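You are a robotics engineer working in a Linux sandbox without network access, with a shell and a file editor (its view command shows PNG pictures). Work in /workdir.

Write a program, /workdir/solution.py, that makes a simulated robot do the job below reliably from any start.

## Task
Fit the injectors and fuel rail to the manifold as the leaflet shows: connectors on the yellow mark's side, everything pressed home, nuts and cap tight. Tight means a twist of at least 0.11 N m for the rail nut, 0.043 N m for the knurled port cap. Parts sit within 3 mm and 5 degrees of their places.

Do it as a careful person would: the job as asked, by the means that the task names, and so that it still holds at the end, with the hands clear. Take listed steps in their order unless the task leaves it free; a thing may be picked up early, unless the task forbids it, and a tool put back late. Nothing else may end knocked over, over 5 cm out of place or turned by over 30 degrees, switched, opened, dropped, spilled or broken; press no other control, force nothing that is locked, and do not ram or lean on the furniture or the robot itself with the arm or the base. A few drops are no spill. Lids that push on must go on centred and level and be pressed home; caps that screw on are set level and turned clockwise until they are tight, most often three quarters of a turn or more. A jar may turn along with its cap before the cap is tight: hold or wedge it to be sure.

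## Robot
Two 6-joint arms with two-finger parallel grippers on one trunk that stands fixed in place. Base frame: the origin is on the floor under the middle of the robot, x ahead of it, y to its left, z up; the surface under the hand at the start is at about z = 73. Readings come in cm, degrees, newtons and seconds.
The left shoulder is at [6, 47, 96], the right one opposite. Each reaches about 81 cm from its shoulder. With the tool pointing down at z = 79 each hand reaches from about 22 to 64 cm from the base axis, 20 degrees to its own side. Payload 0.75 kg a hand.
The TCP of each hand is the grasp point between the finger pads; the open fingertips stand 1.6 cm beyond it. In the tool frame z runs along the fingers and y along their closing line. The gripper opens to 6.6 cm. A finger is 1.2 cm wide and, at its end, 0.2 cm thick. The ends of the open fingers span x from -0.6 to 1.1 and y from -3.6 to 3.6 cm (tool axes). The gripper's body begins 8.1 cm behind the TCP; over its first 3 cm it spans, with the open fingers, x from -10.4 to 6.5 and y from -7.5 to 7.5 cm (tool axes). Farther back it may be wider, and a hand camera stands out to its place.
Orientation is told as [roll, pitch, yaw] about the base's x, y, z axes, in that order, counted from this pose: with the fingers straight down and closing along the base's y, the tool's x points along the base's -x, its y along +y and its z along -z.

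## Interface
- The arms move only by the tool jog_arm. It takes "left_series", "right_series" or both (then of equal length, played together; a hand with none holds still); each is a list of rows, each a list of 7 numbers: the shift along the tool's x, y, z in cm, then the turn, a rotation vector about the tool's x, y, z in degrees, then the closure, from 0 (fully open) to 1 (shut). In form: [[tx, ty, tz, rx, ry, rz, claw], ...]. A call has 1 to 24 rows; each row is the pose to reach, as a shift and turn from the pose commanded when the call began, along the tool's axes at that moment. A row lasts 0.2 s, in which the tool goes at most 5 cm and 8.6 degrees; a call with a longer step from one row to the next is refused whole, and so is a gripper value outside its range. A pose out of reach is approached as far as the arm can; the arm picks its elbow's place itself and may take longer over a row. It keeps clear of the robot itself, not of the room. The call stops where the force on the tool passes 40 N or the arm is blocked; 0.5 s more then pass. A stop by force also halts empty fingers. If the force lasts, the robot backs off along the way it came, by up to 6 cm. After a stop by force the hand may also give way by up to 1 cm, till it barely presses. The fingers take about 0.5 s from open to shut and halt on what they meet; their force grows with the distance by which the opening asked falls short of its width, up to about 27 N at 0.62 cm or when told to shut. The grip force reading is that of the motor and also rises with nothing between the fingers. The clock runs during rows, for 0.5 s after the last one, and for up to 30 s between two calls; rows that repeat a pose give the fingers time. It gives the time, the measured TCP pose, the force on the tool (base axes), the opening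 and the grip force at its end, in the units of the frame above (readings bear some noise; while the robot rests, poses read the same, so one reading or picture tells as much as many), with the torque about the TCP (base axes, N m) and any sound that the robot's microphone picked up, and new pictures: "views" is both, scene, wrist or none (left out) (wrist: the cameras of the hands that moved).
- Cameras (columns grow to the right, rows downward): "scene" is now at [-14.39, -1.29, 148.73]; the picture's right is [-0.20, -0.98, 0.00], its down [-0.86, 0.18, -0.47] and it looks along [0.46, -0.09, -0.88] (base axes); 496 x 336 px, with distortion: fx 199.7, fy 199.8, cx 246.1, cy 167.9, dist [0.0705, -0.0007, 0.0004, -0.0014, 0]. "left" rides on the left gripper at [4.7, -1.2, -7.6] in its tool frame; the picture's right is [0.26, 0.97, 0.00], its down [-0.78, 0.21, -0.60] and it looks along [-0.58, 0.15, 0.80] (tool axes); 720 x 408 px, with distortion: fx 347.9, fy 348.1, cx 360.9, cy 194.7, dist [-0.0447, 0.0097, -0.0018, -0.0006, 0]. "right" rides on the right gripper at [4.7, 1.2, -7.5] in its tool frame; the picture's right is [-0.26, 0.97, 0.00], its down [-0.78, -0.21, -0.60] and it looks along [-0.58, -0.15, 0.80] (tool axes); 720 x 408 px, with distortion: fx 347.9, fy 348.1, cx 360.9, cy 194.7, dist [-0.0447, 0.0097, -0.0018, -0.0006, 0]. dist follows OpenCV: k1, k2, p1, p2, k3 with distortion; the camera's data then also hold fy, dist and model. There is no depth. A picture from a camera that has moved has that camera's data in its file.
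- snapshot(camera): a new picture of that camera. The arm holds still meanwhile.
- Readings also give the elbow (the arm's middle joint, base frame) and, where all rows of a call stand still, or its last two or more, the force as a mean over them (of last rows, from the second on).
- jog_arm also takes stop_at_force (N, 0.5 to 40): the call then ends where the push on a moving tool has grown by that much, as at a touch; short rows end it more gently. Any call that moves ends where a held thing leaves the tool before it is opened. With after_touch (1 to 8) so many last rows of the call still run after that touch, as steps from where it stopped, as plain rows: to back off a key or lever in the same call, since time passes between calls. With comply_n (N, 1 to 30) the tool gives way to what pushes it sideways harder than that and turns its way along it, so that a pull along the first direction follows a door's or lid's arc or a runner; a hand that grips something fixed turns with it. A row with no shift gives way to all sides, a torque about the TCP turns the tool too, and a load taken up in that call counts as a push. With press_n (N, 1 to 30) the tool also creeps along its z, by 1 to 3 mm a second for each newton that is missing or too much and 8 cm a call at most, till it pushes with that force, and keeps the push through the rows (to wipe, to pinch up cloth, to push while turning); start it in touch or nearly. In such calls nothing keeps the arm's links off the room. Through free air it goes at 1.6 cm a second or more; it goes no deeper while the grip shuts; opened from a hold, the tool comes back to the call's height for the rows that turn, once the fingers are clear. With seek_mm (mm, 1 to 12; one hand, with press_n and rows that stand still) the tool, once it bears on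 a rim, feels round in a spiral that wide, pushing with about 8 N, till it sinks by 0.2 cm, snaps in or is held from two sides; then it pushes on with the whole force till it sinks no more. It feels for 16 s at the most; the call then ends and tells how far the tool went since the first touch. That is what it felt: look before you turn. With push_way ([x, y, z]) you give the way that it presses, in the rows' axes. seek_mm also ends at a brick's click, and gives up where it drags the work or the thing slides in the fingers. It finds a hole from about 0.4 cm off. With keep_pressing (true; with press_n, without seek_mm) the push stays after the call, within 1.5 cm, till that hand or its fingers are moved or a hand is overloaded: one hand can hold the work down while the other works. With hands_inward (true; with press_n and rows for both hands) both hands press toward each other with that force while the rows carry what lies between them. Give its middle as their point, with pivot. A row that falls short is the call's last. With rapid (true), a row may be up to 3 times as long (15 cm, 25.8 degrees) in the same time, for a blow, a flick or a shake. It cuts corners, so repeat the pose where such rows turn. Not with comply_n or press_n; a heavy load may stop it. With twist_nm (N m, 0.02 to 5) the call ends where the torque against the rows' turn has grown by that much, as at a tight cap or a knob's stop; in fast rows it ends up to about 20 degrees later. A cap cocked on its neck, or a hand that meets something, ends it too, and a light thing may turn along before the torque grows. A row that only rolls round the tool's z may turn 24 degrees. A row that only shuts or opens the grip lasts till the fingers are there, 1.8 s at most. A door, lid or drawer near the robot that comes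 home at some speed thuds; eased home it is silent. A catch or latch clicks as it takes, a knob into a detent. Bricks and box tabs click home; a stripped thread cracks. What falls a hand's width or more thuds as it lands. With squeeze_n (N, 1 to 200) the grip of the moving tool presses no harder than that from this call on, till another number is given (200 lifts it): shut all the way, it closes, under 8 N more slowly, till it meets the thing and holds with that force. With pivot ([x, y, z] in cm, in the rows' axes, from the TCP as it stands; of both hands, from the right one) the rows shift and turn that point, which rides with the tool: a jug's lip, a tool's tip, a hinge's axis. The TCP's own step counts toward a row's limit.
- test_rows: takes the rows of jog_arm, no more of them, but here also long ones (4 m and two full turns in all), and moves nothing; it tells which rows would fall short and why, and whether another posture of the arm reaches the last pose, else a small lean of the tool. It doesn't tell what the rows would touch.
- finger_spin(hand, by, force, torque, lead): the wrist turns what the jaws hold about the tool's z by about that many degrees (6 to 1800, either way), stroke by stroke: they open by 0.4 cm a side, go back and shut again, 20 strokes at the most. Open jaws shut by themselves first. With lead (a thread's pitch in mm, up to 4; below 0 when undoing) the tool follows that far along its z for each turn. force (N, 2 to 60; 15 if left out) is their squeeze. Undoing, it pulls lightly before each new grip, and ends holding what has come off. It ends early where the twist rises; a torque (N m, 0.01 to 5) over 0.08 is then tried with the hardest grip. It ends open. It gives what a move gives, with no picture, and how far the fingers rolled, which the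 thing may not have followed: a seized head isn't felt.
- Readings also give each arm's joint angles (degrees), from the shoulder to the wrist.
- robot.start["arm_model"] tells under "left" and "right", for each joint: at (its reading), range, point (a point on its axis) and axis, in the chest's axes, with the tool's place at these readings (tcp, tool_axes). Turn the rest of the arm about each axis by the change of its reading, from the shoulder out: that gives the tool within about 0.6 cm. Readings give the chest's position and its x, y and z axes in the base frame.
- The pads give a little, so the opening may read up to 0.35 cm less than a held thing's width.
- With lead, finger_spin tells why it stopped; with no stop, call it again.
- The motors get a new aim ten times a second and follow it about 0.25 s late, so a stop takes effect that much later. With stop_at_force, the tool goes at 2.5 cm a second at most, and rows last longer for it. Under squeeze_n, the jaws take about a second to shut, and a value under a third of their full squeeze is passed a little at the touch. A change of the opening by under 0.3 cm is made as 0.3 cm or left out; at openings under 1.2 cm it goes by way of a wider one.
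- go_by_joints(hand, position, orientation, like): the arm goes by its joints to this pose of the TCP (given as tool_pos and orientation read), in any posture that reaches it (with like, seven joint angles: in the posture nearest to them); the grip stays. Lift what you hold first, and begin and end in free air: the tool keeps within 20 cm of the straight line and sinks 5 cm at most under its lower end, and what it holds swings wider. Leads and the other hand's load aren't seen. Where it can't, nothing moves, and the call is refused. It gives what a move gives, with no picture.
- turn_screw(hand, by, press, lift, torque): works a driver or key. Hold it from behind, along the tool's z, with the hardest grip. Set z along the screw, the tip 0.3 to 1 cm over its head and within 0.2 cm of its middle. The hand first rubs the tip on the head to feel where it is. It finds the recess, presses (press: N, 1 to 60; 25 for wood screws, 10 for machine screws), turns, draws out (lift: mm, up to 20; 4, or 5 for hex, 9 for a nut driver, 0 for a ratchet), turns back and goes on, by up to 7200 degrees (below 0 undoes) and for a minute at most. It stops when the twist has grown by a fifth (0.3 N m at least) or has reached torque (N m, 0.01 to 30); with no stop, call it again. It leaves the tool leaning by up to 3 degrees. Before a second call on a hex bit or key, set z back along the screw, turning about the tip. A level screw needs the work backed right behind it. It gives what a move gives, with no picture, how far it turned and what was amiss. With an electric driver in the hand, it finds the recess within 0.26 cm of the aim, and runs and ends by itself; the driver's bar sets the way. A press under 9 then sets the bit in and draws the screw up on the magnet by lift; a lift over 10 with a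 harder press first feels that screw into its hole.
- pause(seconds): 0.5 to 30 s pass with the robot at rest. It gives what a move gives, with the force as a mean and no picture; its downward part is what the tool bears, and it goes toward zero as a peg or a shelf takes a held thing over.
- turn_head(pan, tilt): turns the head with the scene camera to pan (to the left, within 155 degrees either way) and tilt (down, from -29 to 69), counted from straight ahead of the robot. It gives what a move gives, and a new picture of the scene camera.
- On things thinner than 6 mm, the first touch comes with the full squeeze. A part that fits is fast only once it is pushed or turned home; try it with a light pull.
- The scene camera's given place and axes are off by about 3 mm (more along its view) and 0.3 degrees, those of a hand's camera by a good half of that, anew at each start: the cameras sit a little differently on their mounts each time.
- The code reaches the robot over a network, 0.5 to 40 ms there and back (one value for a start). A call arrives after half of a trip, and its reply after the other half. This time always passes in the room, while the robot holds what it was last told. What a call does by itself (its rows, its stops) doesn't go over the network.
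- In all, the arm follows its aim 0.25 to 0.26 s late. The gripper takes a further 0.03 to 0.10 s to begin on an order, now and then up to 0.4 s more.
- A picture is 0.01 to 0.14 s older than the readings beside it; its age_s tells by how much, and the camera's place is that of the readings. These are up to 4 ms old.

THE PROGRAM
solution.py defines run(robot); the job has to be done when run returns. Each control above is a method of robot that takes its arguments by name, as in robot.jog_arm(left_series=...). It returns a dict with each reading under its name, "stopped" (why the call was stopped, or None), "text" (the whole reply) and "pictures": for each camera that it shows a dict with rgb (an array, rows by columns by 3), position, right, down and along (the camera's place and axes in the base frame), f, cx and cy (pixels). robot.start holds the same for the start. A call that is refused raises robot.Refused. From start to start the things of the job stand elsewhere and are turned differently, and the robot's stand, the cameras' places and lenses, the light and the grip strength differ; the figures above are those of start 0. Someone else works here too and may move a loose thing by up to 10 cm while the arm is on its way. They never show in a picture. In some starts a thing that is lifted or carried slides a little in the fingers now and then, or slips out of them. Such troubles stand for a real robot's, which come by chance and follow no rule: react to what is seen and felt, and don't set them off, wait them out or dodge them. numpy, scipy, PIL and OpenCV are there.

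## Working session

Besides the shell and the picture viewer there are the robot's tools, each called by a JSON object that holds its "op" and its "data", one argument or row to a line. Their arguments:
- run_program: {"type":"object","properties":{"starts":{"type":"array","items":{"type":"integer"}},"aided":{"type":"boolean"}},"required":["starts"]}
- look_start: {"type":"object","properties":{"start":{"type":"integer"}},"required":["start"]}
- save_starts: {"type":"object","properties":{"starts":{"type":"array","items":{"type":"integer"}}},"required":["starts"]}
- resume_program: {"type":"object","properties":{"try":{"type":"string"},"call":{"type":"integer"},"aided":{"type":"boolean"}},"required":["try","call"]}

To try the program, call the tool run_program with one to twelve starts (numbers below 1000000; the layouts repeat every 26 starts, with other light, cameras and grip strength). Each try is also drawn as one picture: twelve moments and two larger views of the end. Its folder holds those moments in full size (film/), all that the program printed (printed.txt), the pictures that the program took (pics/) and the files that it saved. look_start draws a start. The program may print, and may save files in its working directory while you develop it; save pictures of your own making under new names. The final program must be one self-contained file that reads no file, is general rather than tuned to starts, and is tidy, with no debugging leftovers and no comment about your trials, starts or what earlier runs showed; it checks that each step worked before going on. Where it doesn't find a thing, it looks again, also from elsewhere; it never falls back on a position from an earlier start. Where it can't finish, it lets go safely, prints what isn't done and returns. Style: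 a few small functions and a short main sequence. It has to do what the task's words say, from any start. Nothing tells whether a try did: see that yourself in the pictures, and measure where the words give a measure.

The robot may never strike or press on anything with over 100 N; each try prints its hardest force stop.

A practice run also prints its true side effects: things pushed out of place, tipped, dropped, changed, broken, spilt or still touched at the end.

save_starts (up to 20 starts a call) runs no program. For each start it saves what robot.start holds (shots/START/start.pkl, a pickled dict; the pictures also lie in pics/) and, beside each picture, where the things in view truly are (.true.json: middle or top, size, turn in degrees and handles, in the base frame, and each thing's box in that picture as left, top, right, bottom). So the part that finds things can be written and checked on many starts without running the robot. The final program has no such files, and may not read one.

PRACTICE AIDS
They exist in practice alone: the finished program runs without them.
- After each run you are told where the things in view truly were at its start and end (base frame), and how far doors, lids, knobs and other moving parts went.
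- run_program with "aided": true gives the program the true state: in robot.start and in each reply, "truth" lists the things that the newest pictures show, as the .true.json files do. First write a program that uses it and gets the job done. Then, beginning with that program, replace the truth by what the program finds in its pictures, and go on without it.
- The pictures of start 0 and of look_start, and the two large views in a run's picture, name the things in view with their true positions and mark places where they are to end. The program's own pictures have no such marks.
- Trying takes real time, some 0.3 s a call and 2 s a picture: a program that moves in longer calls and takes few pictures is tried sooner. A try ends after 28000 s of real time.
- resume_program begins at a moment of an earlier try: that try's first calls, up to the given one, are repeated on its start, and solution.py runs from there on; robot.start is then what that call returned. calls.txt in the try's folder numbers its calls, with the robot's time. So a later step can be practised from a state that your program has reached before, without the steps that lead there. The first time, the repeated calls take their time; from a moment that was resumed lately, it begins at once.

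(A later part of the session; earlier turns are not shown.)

```bash
cd /workdir; cat src/d_* src/e_*
```

```text
# ---------------------------------------------------------------- the kinds of things, and where they are

PAD_X, TIP_Z = 0.37, 1.65       # middle of the fingertips' edge, in the tool frame
SLACK = 1.0     # how much wider than a thing the fingers open


def hold(frame, width, below=9, depth=0.45, sides=(0,), is_spare=False):
    """The grips that pinch a thing squarely across the z axis of a frame.

    The fingertips reach past the frame's origin by at most depth, and along its axis by at most below.
    Spare grips only serve to move the thing on the table.
    """
    pitch, roll, side = grid(np.arange(0, 151, 7.5), (0, 180), sides)
    sin, cos = np.sin(np.radians(pitch)), np.cos(np.radians(pitch))
    deep = np.clip((below - 0.5 * sin) / np.maximum(cos, 0.1), 0.2, depth)
    grips = np.recarray(len(pitch), [("pose", float, (4, 4)), ("width", float), ("skew", float), ("is_spare", bool)])
    grips.pose = frame @ rz(side) @ ry(-pitch) @ DOWN @ rz(roll) @ at(-PAD_X, 0, deep - TIP_Z)
    grips.width, grips.skew, grips.is_spare = width, 0, is_spare
    return grips


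@dataclass(eq=False)
class Kind:
    name: str
    shape: Shape
    colour: str                 # the colour by which it is spotted
    count: int = 1
    rests: tuple = (EYE,)       # the ways it can lie on the table
    holds: tuple = ()
    steady: int = 1             # how many of the rests are fit to put it down in
    squeeze: float = 200
    is_round: bool = True

    @cached_property
    def size(self):
        return apart(*self.shape.bounds)

    @cached_property
    def patch(self):
        """Middle and visible area of the part that has the telling colour."""
        points, _, colours = self.shape.skin
        points = points[colours == list(COLOURS).index(self.colour)]
        return points.mean(0), len(points) * self.shape.step ** 2 / 4

    @cached_property
    def grips(self):
        return self.keeping_clear(self.holds)

    def keeping_clear(self, holds):
        """Those grips of the holds in which the open hand keeps clear of the thing itself."""
        grips = np.concatenate(holds).view(np.recarray)
        gaps = np.zeros(len(grips))
        for width in set(grips.width):
            alike, (points, radii) = grips.width == width, hand_balls(width + SLACK)
            gaps[alike] = (self.shape.distance(carry(grips.pose[alike], points)) - radii).min(1)
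        return grips[gaps > -0.12]

    def strewn(self, n, rests=None):
        """So many poses at rest on the table, about the origin, turned at random."""
        rests = np.array(self.rests if rests is None else rests) @ at(-self.shape.middle * UP)
        rests = at(0, 0, TABLE - carry(rests, self.shape.corners)[..., 2].min(1)) @ rests
        return rz(RANDOM.uniform(0, 360, n)) @ RANDOM.choice(rests, n)


TWO_WAYS, THREE_WAYS = (EYE, rx(90)), (EYE, rx(90), rx(180))
MANIFOLD = Kind("manifold", manifold_shape(), "yellow")
LEAFLET = Kind("leaflet", leaflet_shape(), "white")
BOARD = Kind("board", board_shape(), "wood")
RAIL = Kind("rail", rail_shape(), "red", is_round=False,
            holds=[hold(at(0, y, 2.4), 2.2, depth=0.6 if y else 1.1, sides=(90, -90)) for y in range(-4, 5)])
REGULATOR = Kind("regulator", regulator_shape(), "brass", 1, rx((78, 107, 90, 45, 135, 0)),
                 [hold(at(0, 0, 2.4), 4.15, depth=0.9)], steady=2)
INJECTOR = Kind("injector", injector_shape(), "green", 4, (rx(90), rx(-90), ry(-62), EYE),
                [hold(at(0, 0, 6.3), 1.25, sides=range(0, 360, 15)),
                 hold(at(0, 0, 2.45), 1.65, depth=0.35, sides=np.r_[75:106:15, 255:286:15], is_spare=True),
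                 hold(at(0, 0, 0.8), 0.85, depth=0.3, sides=np.r_[60:121:15, 240:301:15], is_spare=True),
                 hold(at(-1.88, 0, 4.6) @ ry(110), 1.1, depth=0.35, sides=(90, -90), is_spare=True)],
                steady=2, is_round=False)
SEAL = Kind("seal", ring_shape("orange", 0.915, 1.08, 0.455), "orange", 4, TWO_WAYS,
            [hold(at(0, 0, 0.85), 1.85, 0.38)], squeeze=4)
SPACER = Kind("spacer", ring_shape("light", 0.9, 2.45, 0.41), "light", 2, TWO_WAYS, [hold(at(0, 0, 1.7), 1.8)])
NUT = Kind("nut", nut_shape(), "brass", 2, THREE_WAYS, [hold(at(0, 0, 0.68), 1.5, 0.42)], steady=2)
CAP = Kind("cap", cap_shape(), "glossy", 1, THREE_WAYS, [hold(at(0, 0, 1.0), 1.55, 0.6)], steady=2)
LOOSE = (RAIL, BOARD, REGULATOR, INJECTOR, SEAL, SPACER, NUT, CAP)


@dataclass(eq=False)
class Thing:
    kind: Kind
    pose: np.ndarray
    fitted: bool = False
    setbacks: int = 0

    @property
    def shape(self):
        return self.kind.shape

    @property
    def middle(self):
        return carry(self.pose, self.shape.middle)


def base_plate():
    s = Shape(10)
    s.box("dark", (-30, -70, TABLE), (18, 70, 83.5))
    s.box("dark", (-30, -70, TABLE), (12, 70, 104))
    return Thing(Kind("base", s, "dark"), EYE, True)


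def clearance(things, points, radii, cap=3.0, floor=TABLE):
    """The least gap, up to cap, between the table or the things and each set of balls."""
    if len(points) > 500:
        return np.concatenate([clearance(things, half, radii, cap, floor) for half in np.array_split(points, 2)])
    gaps = np.minimum(points[..., 2] - floor, cap + radii)
    columns = np.moveaxis(points, -1, 0).copy()
    low, high = columns - (cap + radii), columns + (cap + radii)
    for thing in things:
        corners = carry(thing.pose, thing.shape.corners)[..., None, None]
        near = ((high > corners.min(0)) & (low < corners.max(0))).all(0)
        if near.any():
            gaps[near] = np.minimum(gaps[near], thing.shape.distance(carry(inv(thing.pose), points[near])))
    return (gaps - radii).min(-1)


def share_of(colour, views, masks, points):
    """For each set of points, the share of their sightings that has this colour."""
    total = count = 0
    for view, mask in zip(views, masks):
        v, u, seen = view.cells(view.project(points))
        weights = seen * mask[v, u] / apart(points, view.eye) * 40
        total += (weights * cv2.dilate(view.shows(colour), np.ones((5, 5)))[v, u]).mean(-1)
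        count += weights.mean(-1)
    return total / (count + 0.5)


def spots(kind, views, things):
    """Places where the pictures agree on a new patch of the kind's colour, the surest first."""
    telling = kind in (INJECTOR, SEAL, RAIL)
    known = [t for t in things if not telling or t.kind in (kind, LEAFLET)]
    masks = [np.all([view.free] + [view.without(t.shape.hulls, t.pose) for t in known], 0) for view in views]
    heights = TABLE + np.arange(0.5, 9 if telling else 4, 0.35)
    places = []
    for view, mask in zip(views, masks):
        _, _, stats, middles = cv2.connectedComponentsWithStats(view.shows(kind.colour) * mask)
        rays = np.stack([view.on_level(middles, z) for z in heights], 1)
        size = stats[:, cv2.CC_STAT_AREA] * (apart(rays[:, 0], view.eye) / view.focus[0]) ** 2 / kind.patch[1]
        places.append(rays[(size > 0.12) & (size < 3) & (np.abs(rays[:, 0, :2] - (54, 0)) < (31, 70)).all(1)])
    places = np.concatenate(places)
    sure = share_of(kind.colour, views, masks, places[:, :, None]) - 0.01 * (heights - TABLE)
    places, sure = places[np.arange(len(places)), sure.argmax(1)], sure.max(1)
    ring = carry(rz(np.arange(0, 360, 30)), (min(kind.size, 6), 0, 0))
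    sure *= np.minimum(2 * share_of("table", views, masks, places[:, None] * (1, 1, 0) + TABLE * UP + ring) + 0.4 * telling, 1)
    while len(places) and sure.max() > 0.25:
        near = apart(places, places[sure.argmax()]) < 0.4 * kind.size + 0.6
        yield np.average(places[near], 0, np.maximum(sure[near], 0) ** 4)
        places, sure = places[~near], sure[~near]


def best_views(views, place, size, things):
    """The few pictures that show most of what is at this place."""
    around = place + RANDOM.uniform((-1, -1, 0), (1, 1, 0.3), (40, 3)) * size / 3
    worth = np.array([(v.sees(around) & ~hidden(around, v.eye, things)).mean() ** 3 / (apart(v.eye, place) + 15)
                      for v in views])
    return [views[k] for k in np.argsort(-worth)[:4] if worth[k] > 0.2 * worth.max()]


def resting_fits(kind, views, place, things):
    """For each way of resting with the telling patch near this place, the poses whose edges match best."""
    heights, steps = np.arange(0, 6, 0.25), np.linspace(-0.1, 0.1, 9) * kind.size
    column = place * (1, 1, 0) + np.outer(TABLE + heights + 0.1, UP)
    ground = heights[np.argmax(clearance(things, column[:, None], np.zeros(1)) > 0)]
    shifts = at(place * (1, 1, 0) + grid(steps, steps, (ground,)).T)
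    for rest in kind.rests:
        yaws = np.arange(0, 360, 360 if kind.is_round and abs(rest[2, 2]) > 0.99 else 70 / kind.size)
        T = kind.strewn(1, [rest])
        groups = shifts @ rz(yaws)[:, None] @ at(-carry(T, kind.patch[0]) * (1, 1, 0)) @ T
        scores = np.array([sum(edge_scores(view, kind.shape, poses) for view in views) for poses in groups])
        yield from (groups[k, scores[k].argmax()] for k in np.argsort(-scores.max(1))[:2])


def locate(kind, views, place, things):
    """The pose and the score of a thing of this kind whose telling patch is seen near the place."""
    views, n, spread = best_views(views, place, kind.size, things), 1000, 0.06 * kind.size + 0.1
    if not views:
        return EYE, -1.0
    doubts = np.array([(0.4, 0.4, 8, spread, spread, 0.1), (15, 15, 10, spread, spread, spread)])
    starts = []
    for leaning in (0, 1) if kind.size < 10 else (0,):
        poses = kind.strewn(n)
        aside = place - carry(poses, kind.patch[0]) + RANDOM.normal(size=(n, 3)) * spread
        starts.append((search(views, kind.shape, at(aside * (1, 1, leaning)) @ poses, doubts[leaning])[0], leaning))
    if kind.size < 10:
        starts += [(T, 0) for T in resting_fits(kind, views[:2], carry(starts[0][0], kind.patch[0]), things)]

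    def refined(T, leaning):
        T, match = fit_edges(views, kind.shape, T, doubts[leaning] / 2, blockers=things, reaches=(6, 4, 3))
        usual = apart(T[2, :3], kind.rests[0][2, :3]) < 0.3 or kind in (INJECTOR, REGULATOR)
        is_free = clearance(things, carry(T, [kind.shape.middle]), np.zeros(1)) > 0.3
        score = colour_scores(views, kind.shape, T[None], exact=True)[0]
        return T, score * match * (1 - 0.15 * leaning) * (1 if usual else 0.7) * is_free

    fits = sorted((refined(*start) for start in starts), key=score_of)[-3:]
    return max(fits + [refined(T, 1) for T, _ in fits], key=score_of)


def find(kind, views, things, mistakes=()):
    """Add the missing things of this kind, as far as the pictures show them."""
    missing, found = kind.count - sum(t.kind is kind for t in things), []
    for place in islice(spots(kind, views, things), 2 * missing + 5) if missing and views else ():
        T, score = locate(kind, views, place, things)
        new = Thing(kind, T)
        twins = [fit for fit in found if apart(fit[0].middle, new.middle) < 1.3]
        if score > 0.11 and all(apart(t.middle, new.middle) > 1.3 for t in mistakes):
            found = [fit for fit in found if fit not in twins] + [max(twins + [(new, score)], key=score_of)]
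        if sum(score > 0.3 for _, score in found) == missing:
            break
    things += [thing for thing, _ in sorted(found, key=score_of, reverse=True)[:missing]]
    note("find", kind.name, "missing", missing, np.sort([f[1] for f in found])[::-1][:6]) if missing else 0


def find_upright(views, shape, xs, ys):
    """Search the table for a big thing that roughly faces the robot; gives its pose and score."""
    x, y, yaw = grid(xs, ys, np.arange(-24, 25, 12))
    poses = at(x, y, TABLE) @ rz(yaw)
    scores = np.concatenate([colour_scores(views, shape, part) for part in np.array_split(poses, 10)])
    return search(views, shape, poses[np.argsort(-scores)[:200]], np.array((0.01, 0.01, 5, 1.2, 1.2, 0.01)))


def find_manifold(views):
    """The manifold's pose, and how well its edges match there."""
    shape, doubt = with_table(manifold_shape(), -3.4, 16.4, 11), (0.01, 0.01, 3, 1, 1, 0.01)
    poses = [find_upright(views, shape, np.arange(x, x + 9, 2), np.arange(-45, 46, 2.5))[0] for x in (28, 38, 48, 58)]
    return max((fit_edges(views, MANIFOLD.shape, T, doubt, reaches=(5, 3)) for T in poses), key=score_of)


def find_leaflet(views, manifold):
    """The pose of the leaflet, which stands somewhere behind the manifold, and its score."""
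    x, y, _ = manifold.pose[:3, 3]
    foot = with_table(leaflet_shape(2.5), 0, 21, 3)
    return find_upright(views, foot, x + np.arange(14, 36, 1.5), y + np.arange(-30, 31, 3))


# ---------------------------------------------------------------- an arm with its hand and camera

LIMITS = np.array([(-120, 120), (-95, 68), (24, 170), (-135, 135), (10, 122), (-172, 172)])
PLAY = np.array([0.12, 0.9, 0.35, 0.15, 0.2, 0.15])      # how far each joint trails its aim
STIFFNESS = np.array([1, 4, 3.3, 0.45, 1.2, 0.2])      # N m for each degree
UPPER_ARM, FOREARM, HAND = at(5.955, 0, 30), at(0, 0, 30), at(0, 0, 19.98)
WIDE = 6.6
TOUCH = 11      # an upward force that the joints' friction does not explain


def finger_hulls(opening):
    """Convex pieces of the two fingers, as the hand's camera sees them."""
    blade = [(0.87, 0.04, 1.78), (-0.12, 0, 1.66), (-2.54, 0.67, -5), (2.07, 2.95, -4.5), (-2.54, 3.5, -5),
             (2.4, 0.6, -4.5)]
    hump = [(x, y, z) for x, z in ((3.2, -4.9), (3.5, -5.7), (3, -6.7), (0, -7), (0, -5)) for y in (0.6, 3)]
    return [np.add(piece, (0, opening / 2, 0)) * (1, side, 1) for piece in (blade, hump) for side in (1, -1)]


def finger_shape(opening):
    s = Shape(0.15)
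    for a, b, c, d in (blade[:4] for blade in finger_hulls(opening)[:2]):
        for start, end in ((a, b), (b, b + 0.7 * (c - b)), (a, a + 0.6 * (d - a))):
            s.line(start, end)
    return s


@lru_cache
def hand_balls(opening):
    """Balls that fill the hand, with a margin that grows away from the fingertips: their middles and radii."""
    balls = []
    for back in (0.1, 0.4, 0.7, 1.1, 1.6, 2.2, 3, 4, 5.2, 6.4, 7.6):
        k = min(back, 5.7)
        r = 0.08 + 0.18 * k
        for x, side in product(np.linspace(-0.06 - 0.23 * k, 0.81 + 0.13 * k, 3), (1, -1)):
            balls.append((x, side * (opening / 2 + r + 0.06 * k), TIP_Z - back, r + 0.06 * k))
    balls += [(x, y, -8.4, 2.1) for x, y in product((-1, 0.6), np.linspace(-6.5, 6.5, 8))]      # the fingers' bar
    balls += [(x, y, -11.3, 3) for x, y in product((-9.4, -7, -4, -1), (-1, 1))]       # the motor and its bracket
    balls += [(x, y, -8.2, 2) for x, y in product((3, 5.4), (-1.2, 1.2))]       # the camera
    balls += [(0, 0, z, 5) for z in (-15.5, -18, -21)]      # the wrist
    return np.array(balls)[:, :3], np.array(balls)[:, 3]


class Arm:
    def __init__(self, robot, side, things, sounds):
        self.robot, self.side, self.things, self.sounds = robot, side, things, sounds
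        self.sign = 1 if side == "left" else -1
        self.shoulder = np.array([6, 47 * self.sign, 96.0])
        self.errors = np.zeros(18)      # of the joints' zeros, the shoulder's place and the tool's
        self.sightings = []
        self.opening, self.is_shut, self.held, self.grip = WIDE, False, None, EYE
        self.read(robot.start)
        self.aim = self.read_pose
        self.mount = inv(self.read_pose) @ View(robot.start["pictures"][side]).pose

    # ------------------------------------------------ kinematics

    def forward(self, q, errors=np.zeros(18)):
        a = np.moveaxis(q + errors[:6], -1, 0)
        return (at(self.shoulder) @ twist(errors[6:12]) @ rz(a[0]) @ ry(a[1]) @ UPPER_ARM @ ry(a[2]) @ FOREARM
                @ rz(a[3]) @ ry(a[4]) @ rz(a[5]) @ HAND @ twist(errors[12:]))

    def backward(self, T, errors=np.zeros(18)):
        """Joint angles for a pose; where it is out of reach, the elbow comes out straight."""
        T = inv(at(self.shoulder) @ twist(errors[6:12])) @ T @ inv(HAND @ twist(errors[12:]))
        x, y, z = np.moveaxis(T[..., :3, 3], -1, 0)
        upper, crook, fore = np.hypot(5.955, 30), np.arctan2(5.955, 30), FOREARM[2, 3]
        bend = np.arccos(np.clip((x * x + y * y + z * z - upper ** 2 - fore ** 2) / (2 * upper * fore), -1, 1))
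        rise = np.arctan2(np.hypot(x, y), z) - np.arctan2(fore * np.sin(bend), upper + fore * np.cos(bend))
        q = [np.degrees(a) for a in (np.arctan2(y, x), rise - crook, bend + crook)]
        M = ry(-q[1] - q[2]) @ rz(-q[0]) @ T
        q += [np.degrees(np.arctan2(M[..., 1, 2], M[..., 0, 2])), tilt_of(M),
              np.degrees(np.arctan2(M[..., 2, 1], -M[..., 2, 0]))]
        return np.stack(q, -1) - errors[:6]

    def joints(self, T):
        return self.backward(T, self.errors)

    def margin(self, T):
        """Degrees left to the nearest joint limit; negative if the pose cannot be taken."""
        q = self.joints(T)
        return np.minimum(q - LIMITS[:, 0], LIMITS[:, 1] - q).min(-1)

    @property
    def pose(self):
        return self.forward(self.q, self.errors)

    def room(self, poses, opening=None, skip=(), cap=3.0):
        """The gap that the hand, with what it holds, has at each pose."""
        points, radii = hand_balls(round(self.opening if opening is None else opening, 1))
        if self.held and self.held not in skip:
            load = carry(inv(self.grip), self.held.shape.skin[0][:80])
            points, radii = np.r_[points, load], np.r_[radii, np.zeros(len(load))]
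        things = [t for t in self.things if t is not self.held and t not in skip]
        return clearance(things, carry(poses, points), radii, cap)

    # ------------------------------------------------ moves

    def read(self, reply):
        self.reply = reply
        roll, pitch, yaw = reply[self.side + "_orientation"]
        self.read_pose = at(reply[self.side + "_tool_pos"]) @ rz(yaw) @ ry(pitch) @ rx(roll) @ DOWN
        self.q = self.backward(self.read_pose)
        self.width, self.force = reply[self.side + "_grip_width"], np.array(reply[self.side + "_contact_force"])
        self.sounds += [line for line in reply["text"].splitlines() if line.startswith("heard")]

    def send(self, aims, **options):
        """One call that takes the commanded pose through these aims."""
        claw = 1.0 if self.is_shut else 1 - self.opening / WIDE
        steps = inv(self.aim) @ aims
        rows = np.c_[steps[:, :3, 3], rotation_of(steps), np.full(len(aims), claw)]
        self.read(self.robot.jog_arm(**{self.side + "_series": rows.tolist()}, **options))
        self.aim = self.read_pose if self.reply["stopped"] else aims[-1]
        if self.held:
            self.held.pose = self.pose @ inv(self.grip)
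            if self.width < 0.55 * self.opening:
                lost, self.held = self.held, None
                raise Trouble(f"the {lost.kind.name} slipped from the fingers")

    def nudge(self, *shifts, **options):
        """Shift the commanded pose, row by row, without turning it."""
        self.send(at(np.array(shifts)) @ self.aim, **options)

    def follow(self, path, pace=3.5, **options):
        """Take the joints along a dense path, with each aim a little ahead to make up for friction."""
        aims, changes = [self.backward(self.aim)], np.diff(np.r_[[self.q], path], axis=0)
        lead = aims[0] - self.q
        for q, change in zip(path, changes):
            lead = np.clip(lead + 12 * PLAY * change, -PLAY, PLAY)
            aims.append(q + lead)
        poses = self.forward(np.array(aims))
        steps = inv(poses[:-1]) @ poses[1:]
        effort = np.cumsum(np.maximum(np.linalg.norm(steps[:, :3, 3], axis=1) / pace,
                                      np.linalg.norm(rotation_of(steps), axis=1) / min(7.5, 4 * pace)))
        marks = np.linspace(0, effort[-1], int(effort[-1]) + 2)[1:]
        aims = np.array([np.interp(marks, np.r_[0, effort], joint) for joint in np.transpose(aims)]).T
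        for part in np.array_split(self.forward(aims), (len(aims) + 23) // 24):
            self.send(part, **options)
            if self.reply["stopped"] and "twist_nm" in options:
                return
            if self.reply["stopped"]:
                raise Trouble(f"the {self.side} arm was stopped: {self.reply['stopped']}")
        self.aim = self.forward(aims[-1] + 0.5 * (np.abs(lead) == PLAY) * (self.q - path[-1]))

    def slide(self, T, pace=1.5, **options):
        """Move the tool in a straight line."""
        start, share = self.pose, np.linspace(0, 1, 21)[1:, None]
        way = np.r_[rotation_of(T @ inv(start)), T[:3, 3] - start[:3, 3]]
        path = twist(share * way, start[:3, 3]) @ start
        if self.margin(path).min() < min(self.margin(start), 0) - 6:
            raise Trouble(f"the {self.side} arm cannot reach that far")
        self.follow(self.joints(path), pace, **options)

    def settle(self, T, within=0.07):
        """Come down to the pose again and again, each joint from one side, till the readings agree with it.

        Where the hand bears on something, it stays just above that.
        """
        if apart(self.pose[:3, 3], T[:3, 3]) > 0.9 or np.abs(self.joints(T) - self.q).max() > 3:
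            self.slide(T)
        trail = []  # dbg
        for gain in (0.9, 0.5, 0.4, 0.3, 0.3):
            goal = self.joints(T)
            side = np.where(self.joints(lifted(-1, T)) > goal - 0.03, 1, -1)
            back = side * (2 * PLAY + (0.3, 0.7, 0.4, 0.3, 0.3, 0.2))
            self.send(self.forward(goal + side * PLAY - np.outer((1, 1, 0.4, 0), back)))
            miss = (self.pose - T)[:3, 3]
            trail.append(-self.force[2] if self.force[2] > TOUCH else np.linalg.norm(miss * (1, 1, 0.5)))  # dbg
            if self.force[2] > TOUCH or self.reply["stopped"]:
                T = lifted(miss[2] + 0.1, T)
                continue
            self.aim = at(gain * miss) @ self.aim
            if np.linalg.norm(miss * (1, 1, 0.5)) < within:
                break
        note("settle" if trail[-1] < 2 * within and min(trail) > 0 else "UNSETTLED", np.array(trail))

    def push(self, point, force, give):
        """Push straight down at a point of the hand or its load, which may sink by give, or till something snaps.

        Gives the lowest height that the tool has reached.
        """
        start, aim, idle = self.pose, self.backward(self.aim), np.clip(self.force[2], 2, 6)
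        levers = np.degrees(carry(self.forward(self.q + 0.01 * np.eye(6), self.errors) @ inv(start), point) - point)
        wanted, sounds, lowest = 0, len(self.sounds), start[2, 3]
        trail = []  # dbg
        for _ in range(12):
            wanted += min(4, force + idle - self.force[2])
            sunk = np.clip(start[2, 3] - self.pose[2, 3] + 0.15, 0, give)
            level = aim + self.joints(lifted(-sunk, start)) - self.joints(start)
            self.send(self.forward(np.tile(level - wanted * levers[:, 2] / STIFFNESS, (3, 1))))
            trail.append((round(self.force[2] - idle), start[2, 3] - self.pose[2, 3]))  # dbg
            lowest = min(lowest, self.pose[2, 3])
            is_hard = self.force[2] - idle > force - 1 or np.linalg.norm(self.force) > 35
            if is_hard or self.reply["stopped"] or len(self.sounds) > sounds:
                break
        note("push", idle, *np.array(trail).T, (self.pose - start)[:2, 3], self.force)
        if not self.reply["stopped"]:
            self.send(self.forward(level - np.outer((0.6, 0.2, 0), wanted * levers[:, 2] / STIFFNESS)))
        return lowest

    def travel(self, T, opening=None):
        """Rise clear of things, then go to a pose by the joints, lifting the arm over whatever is in the way."""
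        opening = opening or self.opening
        rises = lifted(np.arange(0, 13, 1.5), self.pose)
        rises = rises[:max(1, np.argmin(np.r_[self.margin(rises) > -3, False]))]
        k = self.room(rises, max(self.opening, opening), cap=1.5).round(2).argmax()
        if k:
            self.slide(rises[k])
        goal, lift = self.joints(T), np.array([0, -7, 0, 0, 0, 0])
        need = min(2.5, *self.room(np.array([self.pose, T]), opening)) - 0.2
        routes = []
        for up, down in sorted(product(range(6), repeat=2), key=sum):
            stops = [self.q, self.q + up * lift, goal + down * lift, goal]
            path = np.concatenate([np.linspace(a, b, int(np.abs(b - a).max() / 1.5) + 2)[1:]
                                   for a, b in zip(stops, stops[1:])])
            routes.append((self.room(self.forward(path, self.errors), opening).min(), path))
            if routes[-1][0] > need:
                break
        room, path = max(routes, key=lambda route: route[0])
        note("travel room", room, need) if room < 1 else 0
        if room < min(need, 0.3):
            raise Trouble(f"the {self.side} arm has no free way")
        self.opening = opening
        self.follow(path, 2.5 if self.held else 3.5)
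        if apart(self.pose[:3, 3], T[:3, 3]) > 3:
            raise Trouble(f"the {self.side} arm fell short of its goal")

    def swing(self, centre, angle, rise=0.0, **options):
        """Turn the tool about the upright line through a point."""
        share = np.linspace(0, 1, 25)[1:, None]
        self.follow(self.joints(twist(share * (0, 0, angle, 0, 0, rise), centre) @ self.pose), 2, **options)

    def fingers(self, opening, squeeze=200):
        """Open to this width, or with 0 shut with this force."""
        self.opening, self.is_shut = opening or self.opening, not opening
        self.send(np.array([self.aim] * 4), squeeze_n=squeeze)
        self.opening = opening or self.width

    def effort(self, poses, opening, skip=()):
        """How awkward it is to work at each tool pose; infinite if it cannot be done."""
        cost = np.full(poses.shape[:-2], np.inf)
        good = poses[..., 2, 2] < -0.5
        T = poses[good]
        margin = np.min([self.margin(T), self.margin(lifted(3, T)), self.margin(T @ at(0, 0, -5))], 0)
        room = np.where(margin > 0, 0.4, -1)
        for back in (0, 4):
            left = room > -0.5
            if left.any():
                room[left] = np.minimum(room[left], self.room(T[left] @ at(0, 0, -back), opening, skip, 0.4))
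        cramped = np.select([room < -0.5, room < -0.15], [np.inf, 6]) + 8 * (0.4 - room) ** 2
        cost[good] = np.maximum(1 - margin / 20, 0) ** 2 + cramped
        return cost

    def stroke_effort(self, poses, opening, skip, count):
        """The worst effort on the way from each pose through the next count poses, which go round in a circle."""
        cost = self.effort(poses, opening, skip)
        if count:
            q = self.joints(poses)
            cost += (np.abs(np.roll(q, -1, -3) - q).max(-1) / 45) ** 4
        return np.max([np.roll(cost, -k, -2) for k in range(count + 1)], 0)

    def park(self):
        self.travel(at(27, 55 * self.sign, 103) @ DOWN, WIDE)

    # ------------------------------------------------ looking

    def snap(self):
        view = View(self.robot.snapshot(camera=self.side)["pictures"][self.side])
        view.pose = self.pose @ self.mount
        view.free = view.without(finger_hulls(self.width), self.pose)
        view.q = self.q
        return view

    def views_from(self, T):
        """A picture from this pose, or none if the hand does not get there."""
        try:
            self.travel(T, WIDE)
        except Trouble as trouble:
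            note("no view", trouble)
            return []
        return [self.snap()]

    def viewpoints(self, point, distance, least_room=2.5):
        """Tool poses from which the camera has the point in clear sight, just past the fingertips."""
        lean, aside, roll = grid((-20, 0, 18, 35, 50), (-20, 0, 20), range(-180, 180, 45))
        toward = point - self.shoulder
        poses = rz(np.degrees(np.arctan2(toward[1], toward[0]))) @ ry(-lean) @ rx(aside) @ DOWN @ rz(roll)
        eye = self.mount[:3, 3]
        poses = at(point) @ poses @ at(-eye - distance * unit((PAD_X, 0, 3.0) - eye))
        eyes = carry(poses, eye)
        poses = poses[(self.margin(poses) > 8) & (unit(eyes - point)[:, 2] > 0.55)]
        if len(poses):
            poses = poses[self.room(poses, WIDE, cap=least_room + 1) > least_room]
        return poses

    def fit_mount(self, views):
        """Find how the camera truly sits on the hand, from where it shows the open fingers."""
        for view in views:
            view.pose, view.free = self.mount, np.ones_like(view.free)
        fingers, _ = fit_edges(views, finger_shape(WIDE), EYE, (0.17, 0.17), self.mount[:3, 3],
                               reaches=(24, 16, 10, 6, 4, 3))
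        self.mount = inv(fingers) @ self.mount

    def sight(self, view, manifold):
        """Learn the arm's errors from where a picture shows the manifold."""
        T, tool, known = manifold.pose, self.forward(view.q, self.errors)[:3, 3], len(self.sightings)
        view.pose = self.forward(view.q, self.errors) @ self.mount
        if known < 4:
            turns = np.r_[[(0, 0, 0)], grid(*[np.linspace(-8, 8, 21)] * 3).T] / (1 if known < 2 else 2)
            poses = at(tool) @ turn(turns) @ at(-tool) @ T
            T = poses[edge_scores(view, manifold.shape, poses).argmax()]
        T, match = fit_edges([view], manifold.shape, T, (2, 0.7), tool, reaches=(12, 8, 5, 3, 3))
        points = view.outline(manifold.shape, T)[0]
        if match < 0.5 or len(points) < 200:
            return
        points = points[RANDOM.permutation(len(points))[:20]]
        self.sightings.append((view.q, carry(manifold.pose @ inv(T), points), unit(carry(inv(view.pose), points))))
        q, points, rays = map(np.array, zip(*self.sightings))
        doubt = np.repeat((1, 4, 0.5, 1.5, 0.1, 0.15), 3)

        def misfit(errors):
            seen = unit(carry(inv(self.forward(q, errors) @ self.mount), points))
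            return np.r_[(seen - rays).ravel() / 0.005, errors / doubt]

        self.errors = least_squares(misfit, self.errors, loss="soft_l1").x
```

```bash
cd /workdir; cat src/f_* src/g_*
```

```text
# ---------------------------------------------------------------- getting to know the bench

class Bench:
    """The robot, its arms and all that it knows to be on the table."""

    def __init__(self, robot):
        self.robot, self.things, self.sounds = robot, [base_plate()], []
        self.arms = [Arm(robot, side, self.things, self.sounds) for side in ("left", "right")]
        self.busy = None        # the arm that is over the table
        self.work = None        # the part that is being fitted

    def all(self, kind):
        return [thing for thing in self.things if thing.kind is kind]

    def others(self, thing):
        return [other for other in self.things if other is not thing]

    @property
    def manifold(self):
        return self.all(MANIFOLD)[0]

    def use(self, arm):
        """Only one arm is over the table at a time."""
        if self.busy not in (None, arm):
            self.busy.park()
        self.busy = arm
        return arm

    def overview(self):
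        """Find the big things with the head's camera."""
        for arm in self.arms:
            arm.park()
        for pan, tilt in ((0, 50), (-12, 44), (12, 56)):
            views = [View(self.robot.turn_head(pan=pan, tilt=tilt)["pictures"]["scene"])]
            T, match = find_manifold(views)
            if match > 0.56:
                self.things.append(Thing(MANIFOLD, T, True))
                L, score = find_leaflet(views, self.manifold)
                note("overview", T[:3, 3], match, L[:3, 3], yaw_of(L), score)
                self.things.append(Thing(LEAFLET, L, True))
                return
        raise Trouble("the manifold was not found")

    def calibrate(self, arm):
        """Look at the manifold in many postures, to learn where the hand truly is."""
        self.use(arm)
        targets = carry(self.manifold.pose, grid((2,), (0, 6 * arm.sign), (4,)).T)
        postures = arm.joints(np.concatenate([arm.viewpoints(target, 30, 6) for target in targets]))
        q = postures * (1, 1, 1, 1.5, 1.5, 0.7)
        novelty, views = 1000 - apart(q, np.median(q, 0)), []
        for _ in range(18):
            k = novelty.argmax()
            novelty = np.minimum(novelty, apart(q, q[k]))
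            for view in arm.views_from(arm.forward(postures[k], arm.errors)):
                if not views:
                    arm.fit_mount([arm.snap()])
                arm.sight(view, self.manifold)
                views.append(view)
            if len(arm.sightings) == 9:
                break
        else:
            raise Trouble(f"the {arm.side} camera does not make out the manifold")
        note(arm.side, len(views), arm.errors[:12])
        for view in views:
            view.pose = arm.forward(view.q, arm.errors) @ arm.mount
        return views

    def scan(self, arm):
        """Pictures that show this arm's half of the table twice over."""
        self.use(arm)
        cells = grid(np.arange(23, 78, 3), np.arange(0, 62, 3) * arm.sign, (TABLE + 1,)).T
        cells = cells[apart(cells[:, :2], arm.shoulder[:2]) < 78]
        cells = RANDOM.permutation(cells[clearance(self.things, cells[:, None], np.zeros(1)) > 0.5])
        poses = np.concatenate([arm.viewpoints(cell, 34) for cell in cells[::9]])
        probe, views = arm.snap(), []

        def shown(camera):
            probe.pose = camera
            return probe.sees(cells) & (apart(cells, probe.eye) < 50) & (unit(probe.eye - cells)[:, 2] > 0.5)

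        sights = np.array([shown(T @ arm.mount) for T in poses])
        counts = np.zeros(len(cells))
        for _ in range(12):
            gains = sights @ np.select([counts == 0, counts == 1], [1, 0.4])
            k = gains.argmax()
            if gains[k] < 5:
                break
            for view in arm.views_from(poses[k]):
                views.append(view)
                counts += shown(view.pose) & ~hidden(cells, view.eye, self.things)
            sights[apart(poses[:, :3, 3], poses[k, :3, 3]) < 6] = False
        return views

    def survey(self):
        self.overview()
        views = [view for arm in self.arms for view in self.calibrate(arm) + self.scan(arm)]
        for kind in LOOSE:
            find(kind, views, self.things)

    def look(self, point, distance, skip=None, count=2):
        """Close pictures of a point from different sides, by the arm that is nearest to it."""
        for arm in sorted(self.arms, key=lambda a: apart(a.shoulder, point) - 12 * (a is self.busy)):
            poses = arm.viewpoints(point, distance)
            eyes = carry(poses, arm.mount[:3, 3])
            clear = np.array([not hidden(point[None], eye, self.others(skip), 0.4)[0] for eye in eyes], bool)
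            if clear.sum() > 3 or len(poses) > 20:
                break
        else:
            return self.look(point, distance + 5, skip, count) if distance < 40 else []
        self.use(arm)
        rays, views = unit(eyes - point), []
        cost = 100 * (1 - rays[:, 2]) + 200 * ~clear
        for _ in range(count):
            k = (cost + 0.3 * np.abs(arm.joints(poses) - arm.q).max(1)).argmin()
            views += arm.views_from(poses[k])
            cost += 300 * np.maximum(0.6 - apart(rays, rays[k]), 0)
        return views

    def inspect(self, thing):
        """Look closely at a loose thing to learn its pose; tells whether it is there."""
        kind = thing.kind
        views = self.look(thing.middle, 14 + 0.5 * kind.size, thing)
        T, score = locate(kind, views, carry(thing.pose, kind.patch[0]), self.others(thing))
        if score > 0.19:
            thing.pose = T
        note("inspect", kind.name, score, T[:3, 3], tilt_of(T), tell(thing))
        return score > 0.19

    def seek(self, kind, near):
        """A loose thing of this kind; one that is not where it was is sought nearby, then all over the table."""
        views, mistakes = [], []
        for _ in range(5):
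            if all(thing.fitted for thing in self.all(kind)):
                views = views or [view for arm in self.arms for view in self.scan(arm)]
                find(kind, views, self.things, mistakes[1:])
            loose = [thing for thing in self.all(kind) if not thing.fitted]
            if not loose:
                break
            thing = min(loose, key=lambda t: (t.setbacks, t is not self.work, apart(t.middle, near)))
            if self.inspect(thing):
                return thing
            self.things.remove(thing)
            find(kind, self.look(np.r_[thing.middle[:2], TABLE + 1], 30, count=3), self.things, mistakes)
            mistakes.append(thing)
        raise Trouble(f"no loose {kind.name} was found")


# ---------------------------------------------------------------- choosing arm and grip

SPINS = rz(np.arange(0, -360, -15))


@dataclass
class Move:
    arm: Arm
    width: float
    source: np.ndarray      # the thing's pose now; a round thing may count as turned about its axis
    grip: np.ndarray
    target: np.ndarray
    is_last: bool = True


def efforts(arms, thing, poses, grips, count=0):
    """The effort for each pose of the thing, each arm and each grip."""
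    costs = np.empty(poses.shape[:-2] + (len(arms), len(grips)))
    for (a, arm), width in product(enumerate(arms), set(grips.width)):
        alike = grips.width == width
        costs[..., a, alike] = arm.stroke_effort(poses[..., None, :, :] @ grips.pose[alike], width + SLACK, [thing], count)
    return costs + (grips.skew / 28) ** 2


def odd_grips(arms, thing, poses):
    """The easiest of many grips that pinch a thing askew, for where square ones lack room or reach."""
    def easiest(grips, count):
        return grips[np.argsort(efforts(arms, thing, poses, grips).min((0, 1)))[:count]]

    holds = []
    for _ in range(20):
        grips = thing.kind.grips[RANDOM.integers(len(thing.kind.grips), size=6000 // len(poses))]
        change = twist(RANDOM.uniform(-1, 1, (len(grips), 6)) * (32, 8, 32, 0.1, 0, 0.1), (PAD_X, 0, 1.1))
        grips.pose, grips.skew, grips.is_spare = grips.pose @ change, np.degrees(np.arccos(change[:, 1, 1])), True
        holds.append(easiest(grips, 50))
    return easiest(thing.kind.keeping_clear(holds), 30)


def stopovers(thing, things, rests):
    """Free places where the thing could be put down on the table."""
    kind, n = thing.kind, 1500
    places = RANDOM.uniform((25, -45, 0), (58, 45, 0), (n, 3)) * RANDOM.choice([(1, 1, 1), (1, 0.3, 1)], n)
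    poses = at(places) @ kind.strewn(n, rests)
    points = carry(poses, kind.shape.skin[0][:60])
    others = [t for t in things if t is not thing]
    free = clearance(others, points * (1, 1, 0) + (TABLE + 1.5) * UP, np.zeros(60), floor=-99) > 2.4
    may_roll = kind.is_round & (tilt_of(poses) > 10)
    return poses[free & (points[..., 0].min(1) > 24 + 8 * may_roll)][:60 if kind.is_round else 150]


def is_cramped(arms, thing, obstacle):
    """Whether this further obstacle would leave no good way to take the thing."""
    grips, poses = thing.kind.grips, thing.pose @ SPINS
    tools = (poses[:, None] @ grips.pose)[efforts(arms, thing, poses, grips).min(1) < 4]
    points, radii = hand_balls(grips.width[0] + SLACK)
    return not len(tools) or clearance([obstacle], carry(tools, points), radii, floor=-99).max() < 1


def plan(arms, thing, seat, stroke=0, by_table=False):
    """The next move that brings the thing to its seat, by way of the table if need be.

    From the seat, the hand is to have room for a clockwise stroke of so many degrees.
    """
    def least(poses, count=0, extra=0.0):
        """For each row of poses, each arm and each grip: the least effort, and the pose that has it."""
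        costs = efforts(arms, thing, poses, grips, count) + np.reshape(extra, (-1, 1, 1))
        costs += RANDOM.uniform(0, 0.3 * thing.setbacks, costs.shape)
        return costs.min(1), costs.argmin(1)

    kind, grips = thing.kind, thing.kind.grips
    spins = SPINS if kind.is_round else EYE[None]
    ways = spins if kind is RAIL else SPINS
    to_turn = np.sqrt(np.abs(yaw_of(ways))) / 10 * (kind is INJECTOR)
    here, there = (thing.pose @ spins)[None], (seat @ ways)[None]
    if least(here)[0].min() > 2 and kind is not RAIL:
        grips = np.concatenate([grips, odd_grips(arms, thing, here[0])]).view(np.recarray)
    (take, take_as), (put, put_as) = least(here), least(there, stroke // 15, to_turn)
    pads = carry(grips.pose, (PAD_X, 0, 1.2))
    fuss = (0.3 * np.abs(pads[:, 1]) + 0.05 * pads[:, 1] ** 2) * (kind is RAIL)
    slant = 1 + grips.pose[:, 2, 2] + 5 * (1 - unit(carry(grips.pose, arms[0].mount[:3, 3]) - pads)[:, 2])
    put = np.where(grips.is_spare, np.inf, put + fuss + slant * (2 if stroke else 1))
    if by_table or (take + put).min() > put.min() + 3:
        stops = stopovers(thing, arms[0].things, kind.rests[:kind.steady])[:, None] @ spins[::2]
        costs, costs_as = least(stops)
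        costs, onward = costs + fuss, put[0]
        for _ in range(3):
            values = 3 + (costs + onward).min((1, 2), initial=30 if by_table else np.inf)[:, None, None]
            onward = np.minimum(put[0], (costs + values).min(0, initial=np.inf))
        put, put_as, there = np.r_[put, costs + values], np.r_[put_as, costs_as], [*there, *stops]
        put[0] = np.inf if by_table else put[0]
    total = take + put
    k, a, g = np.unravel_index(total.argmin(), total.shape)
    if np.isinf(total.min()):
        raise Trouble(f"there is no way to get hold of the {kind.name}")
    note("plan", kind.name, arms[a].side, "direct" if k == 0 else "relay", "cost", take[0, a, g], put[k, a, g], "pitch", 180 - tilt_of(grips.pose[g]), "top", bool(grips.pose[g][2, 0] > 0), "hold", f"w{grips.width[g]:.2f}s{grips.skew[g]:.0f}")
    source, target = here[0, take_as[0, a, g]], there[k][put_as[k, a, g]]
    return Move(arms[a], grips.width[g], source, grips.pose[g], target, k == 0)


def plan_aside(arm):
    """A pose on the table in which the held thing can be put down, at rest if the grip allows it."""
    hanging = turn(rotation_of(DOWN @ inv(arm.grip)))
    for rests in (arm.held.kind.rests[:1], arm.held.kind.rests[:2], [hanging]):
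        spins = SPINS if arm.held.kind.is_round else EYE
        stops = (stopovers(arm.held, arm.things, rests)[:, None] @ spins).reshape(-1, 4, 4)
        costs = arm.effort(stops @ arm.grip, arm.opening + SLACK, [arm.held])
        if np.any(costs < 5):
            return stops[(costs + 0.02 * apart(stops[:, :3, 3], arm.held.middle)).argmin()]
    raise Trouble(f"there is no room to put down the {arm.held.kind.name}")


def plan_stroke(bench, thing, angle):
    """A grip from which an upright thing can be turned by this angle or a good part of it, and that part."""
    grips = thing.kind.holds[0]
    grips = grips[(grips.pose[:, 2, 2] < -0.65) & (np.abs(grips.pose[:, 1, 1]) > 0.99)]
    poses = at(thing.pose[:3, 3]) @ SPINS[::-1 if angle > 0 else 1]
    extra = 0.5 * (1 + grips.pose[:, 2, 2]) + [[0.1 * (arm is not bench.busy)] for arm in bench.arms]
    for count in range(min(8, int(abs(angle) / 15) + 1), 0, -1):
        costs = efforts(bench.arms, thing, poses, grips, count) + extra
        if costs.min() < 0.5 + 3 / count:
            k, a, g = np.unravel_index(costs.argmin(), costs.shape)
            note("plan stroke", bench.arms[a].side, costs.min(), 180 - tilt_of(grips.pose[g]), count)
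            move = Move(bench.arms[a], grips.width[g], thing.pose, inv(thing.pose) @ poses[k] @ grips.pose[g], thing.pose)
            return move, np.clip(angle, -15 * count, 15 * count)
    raise Trouble(f"no hand has room to turn the {thing.kind.name}")
```

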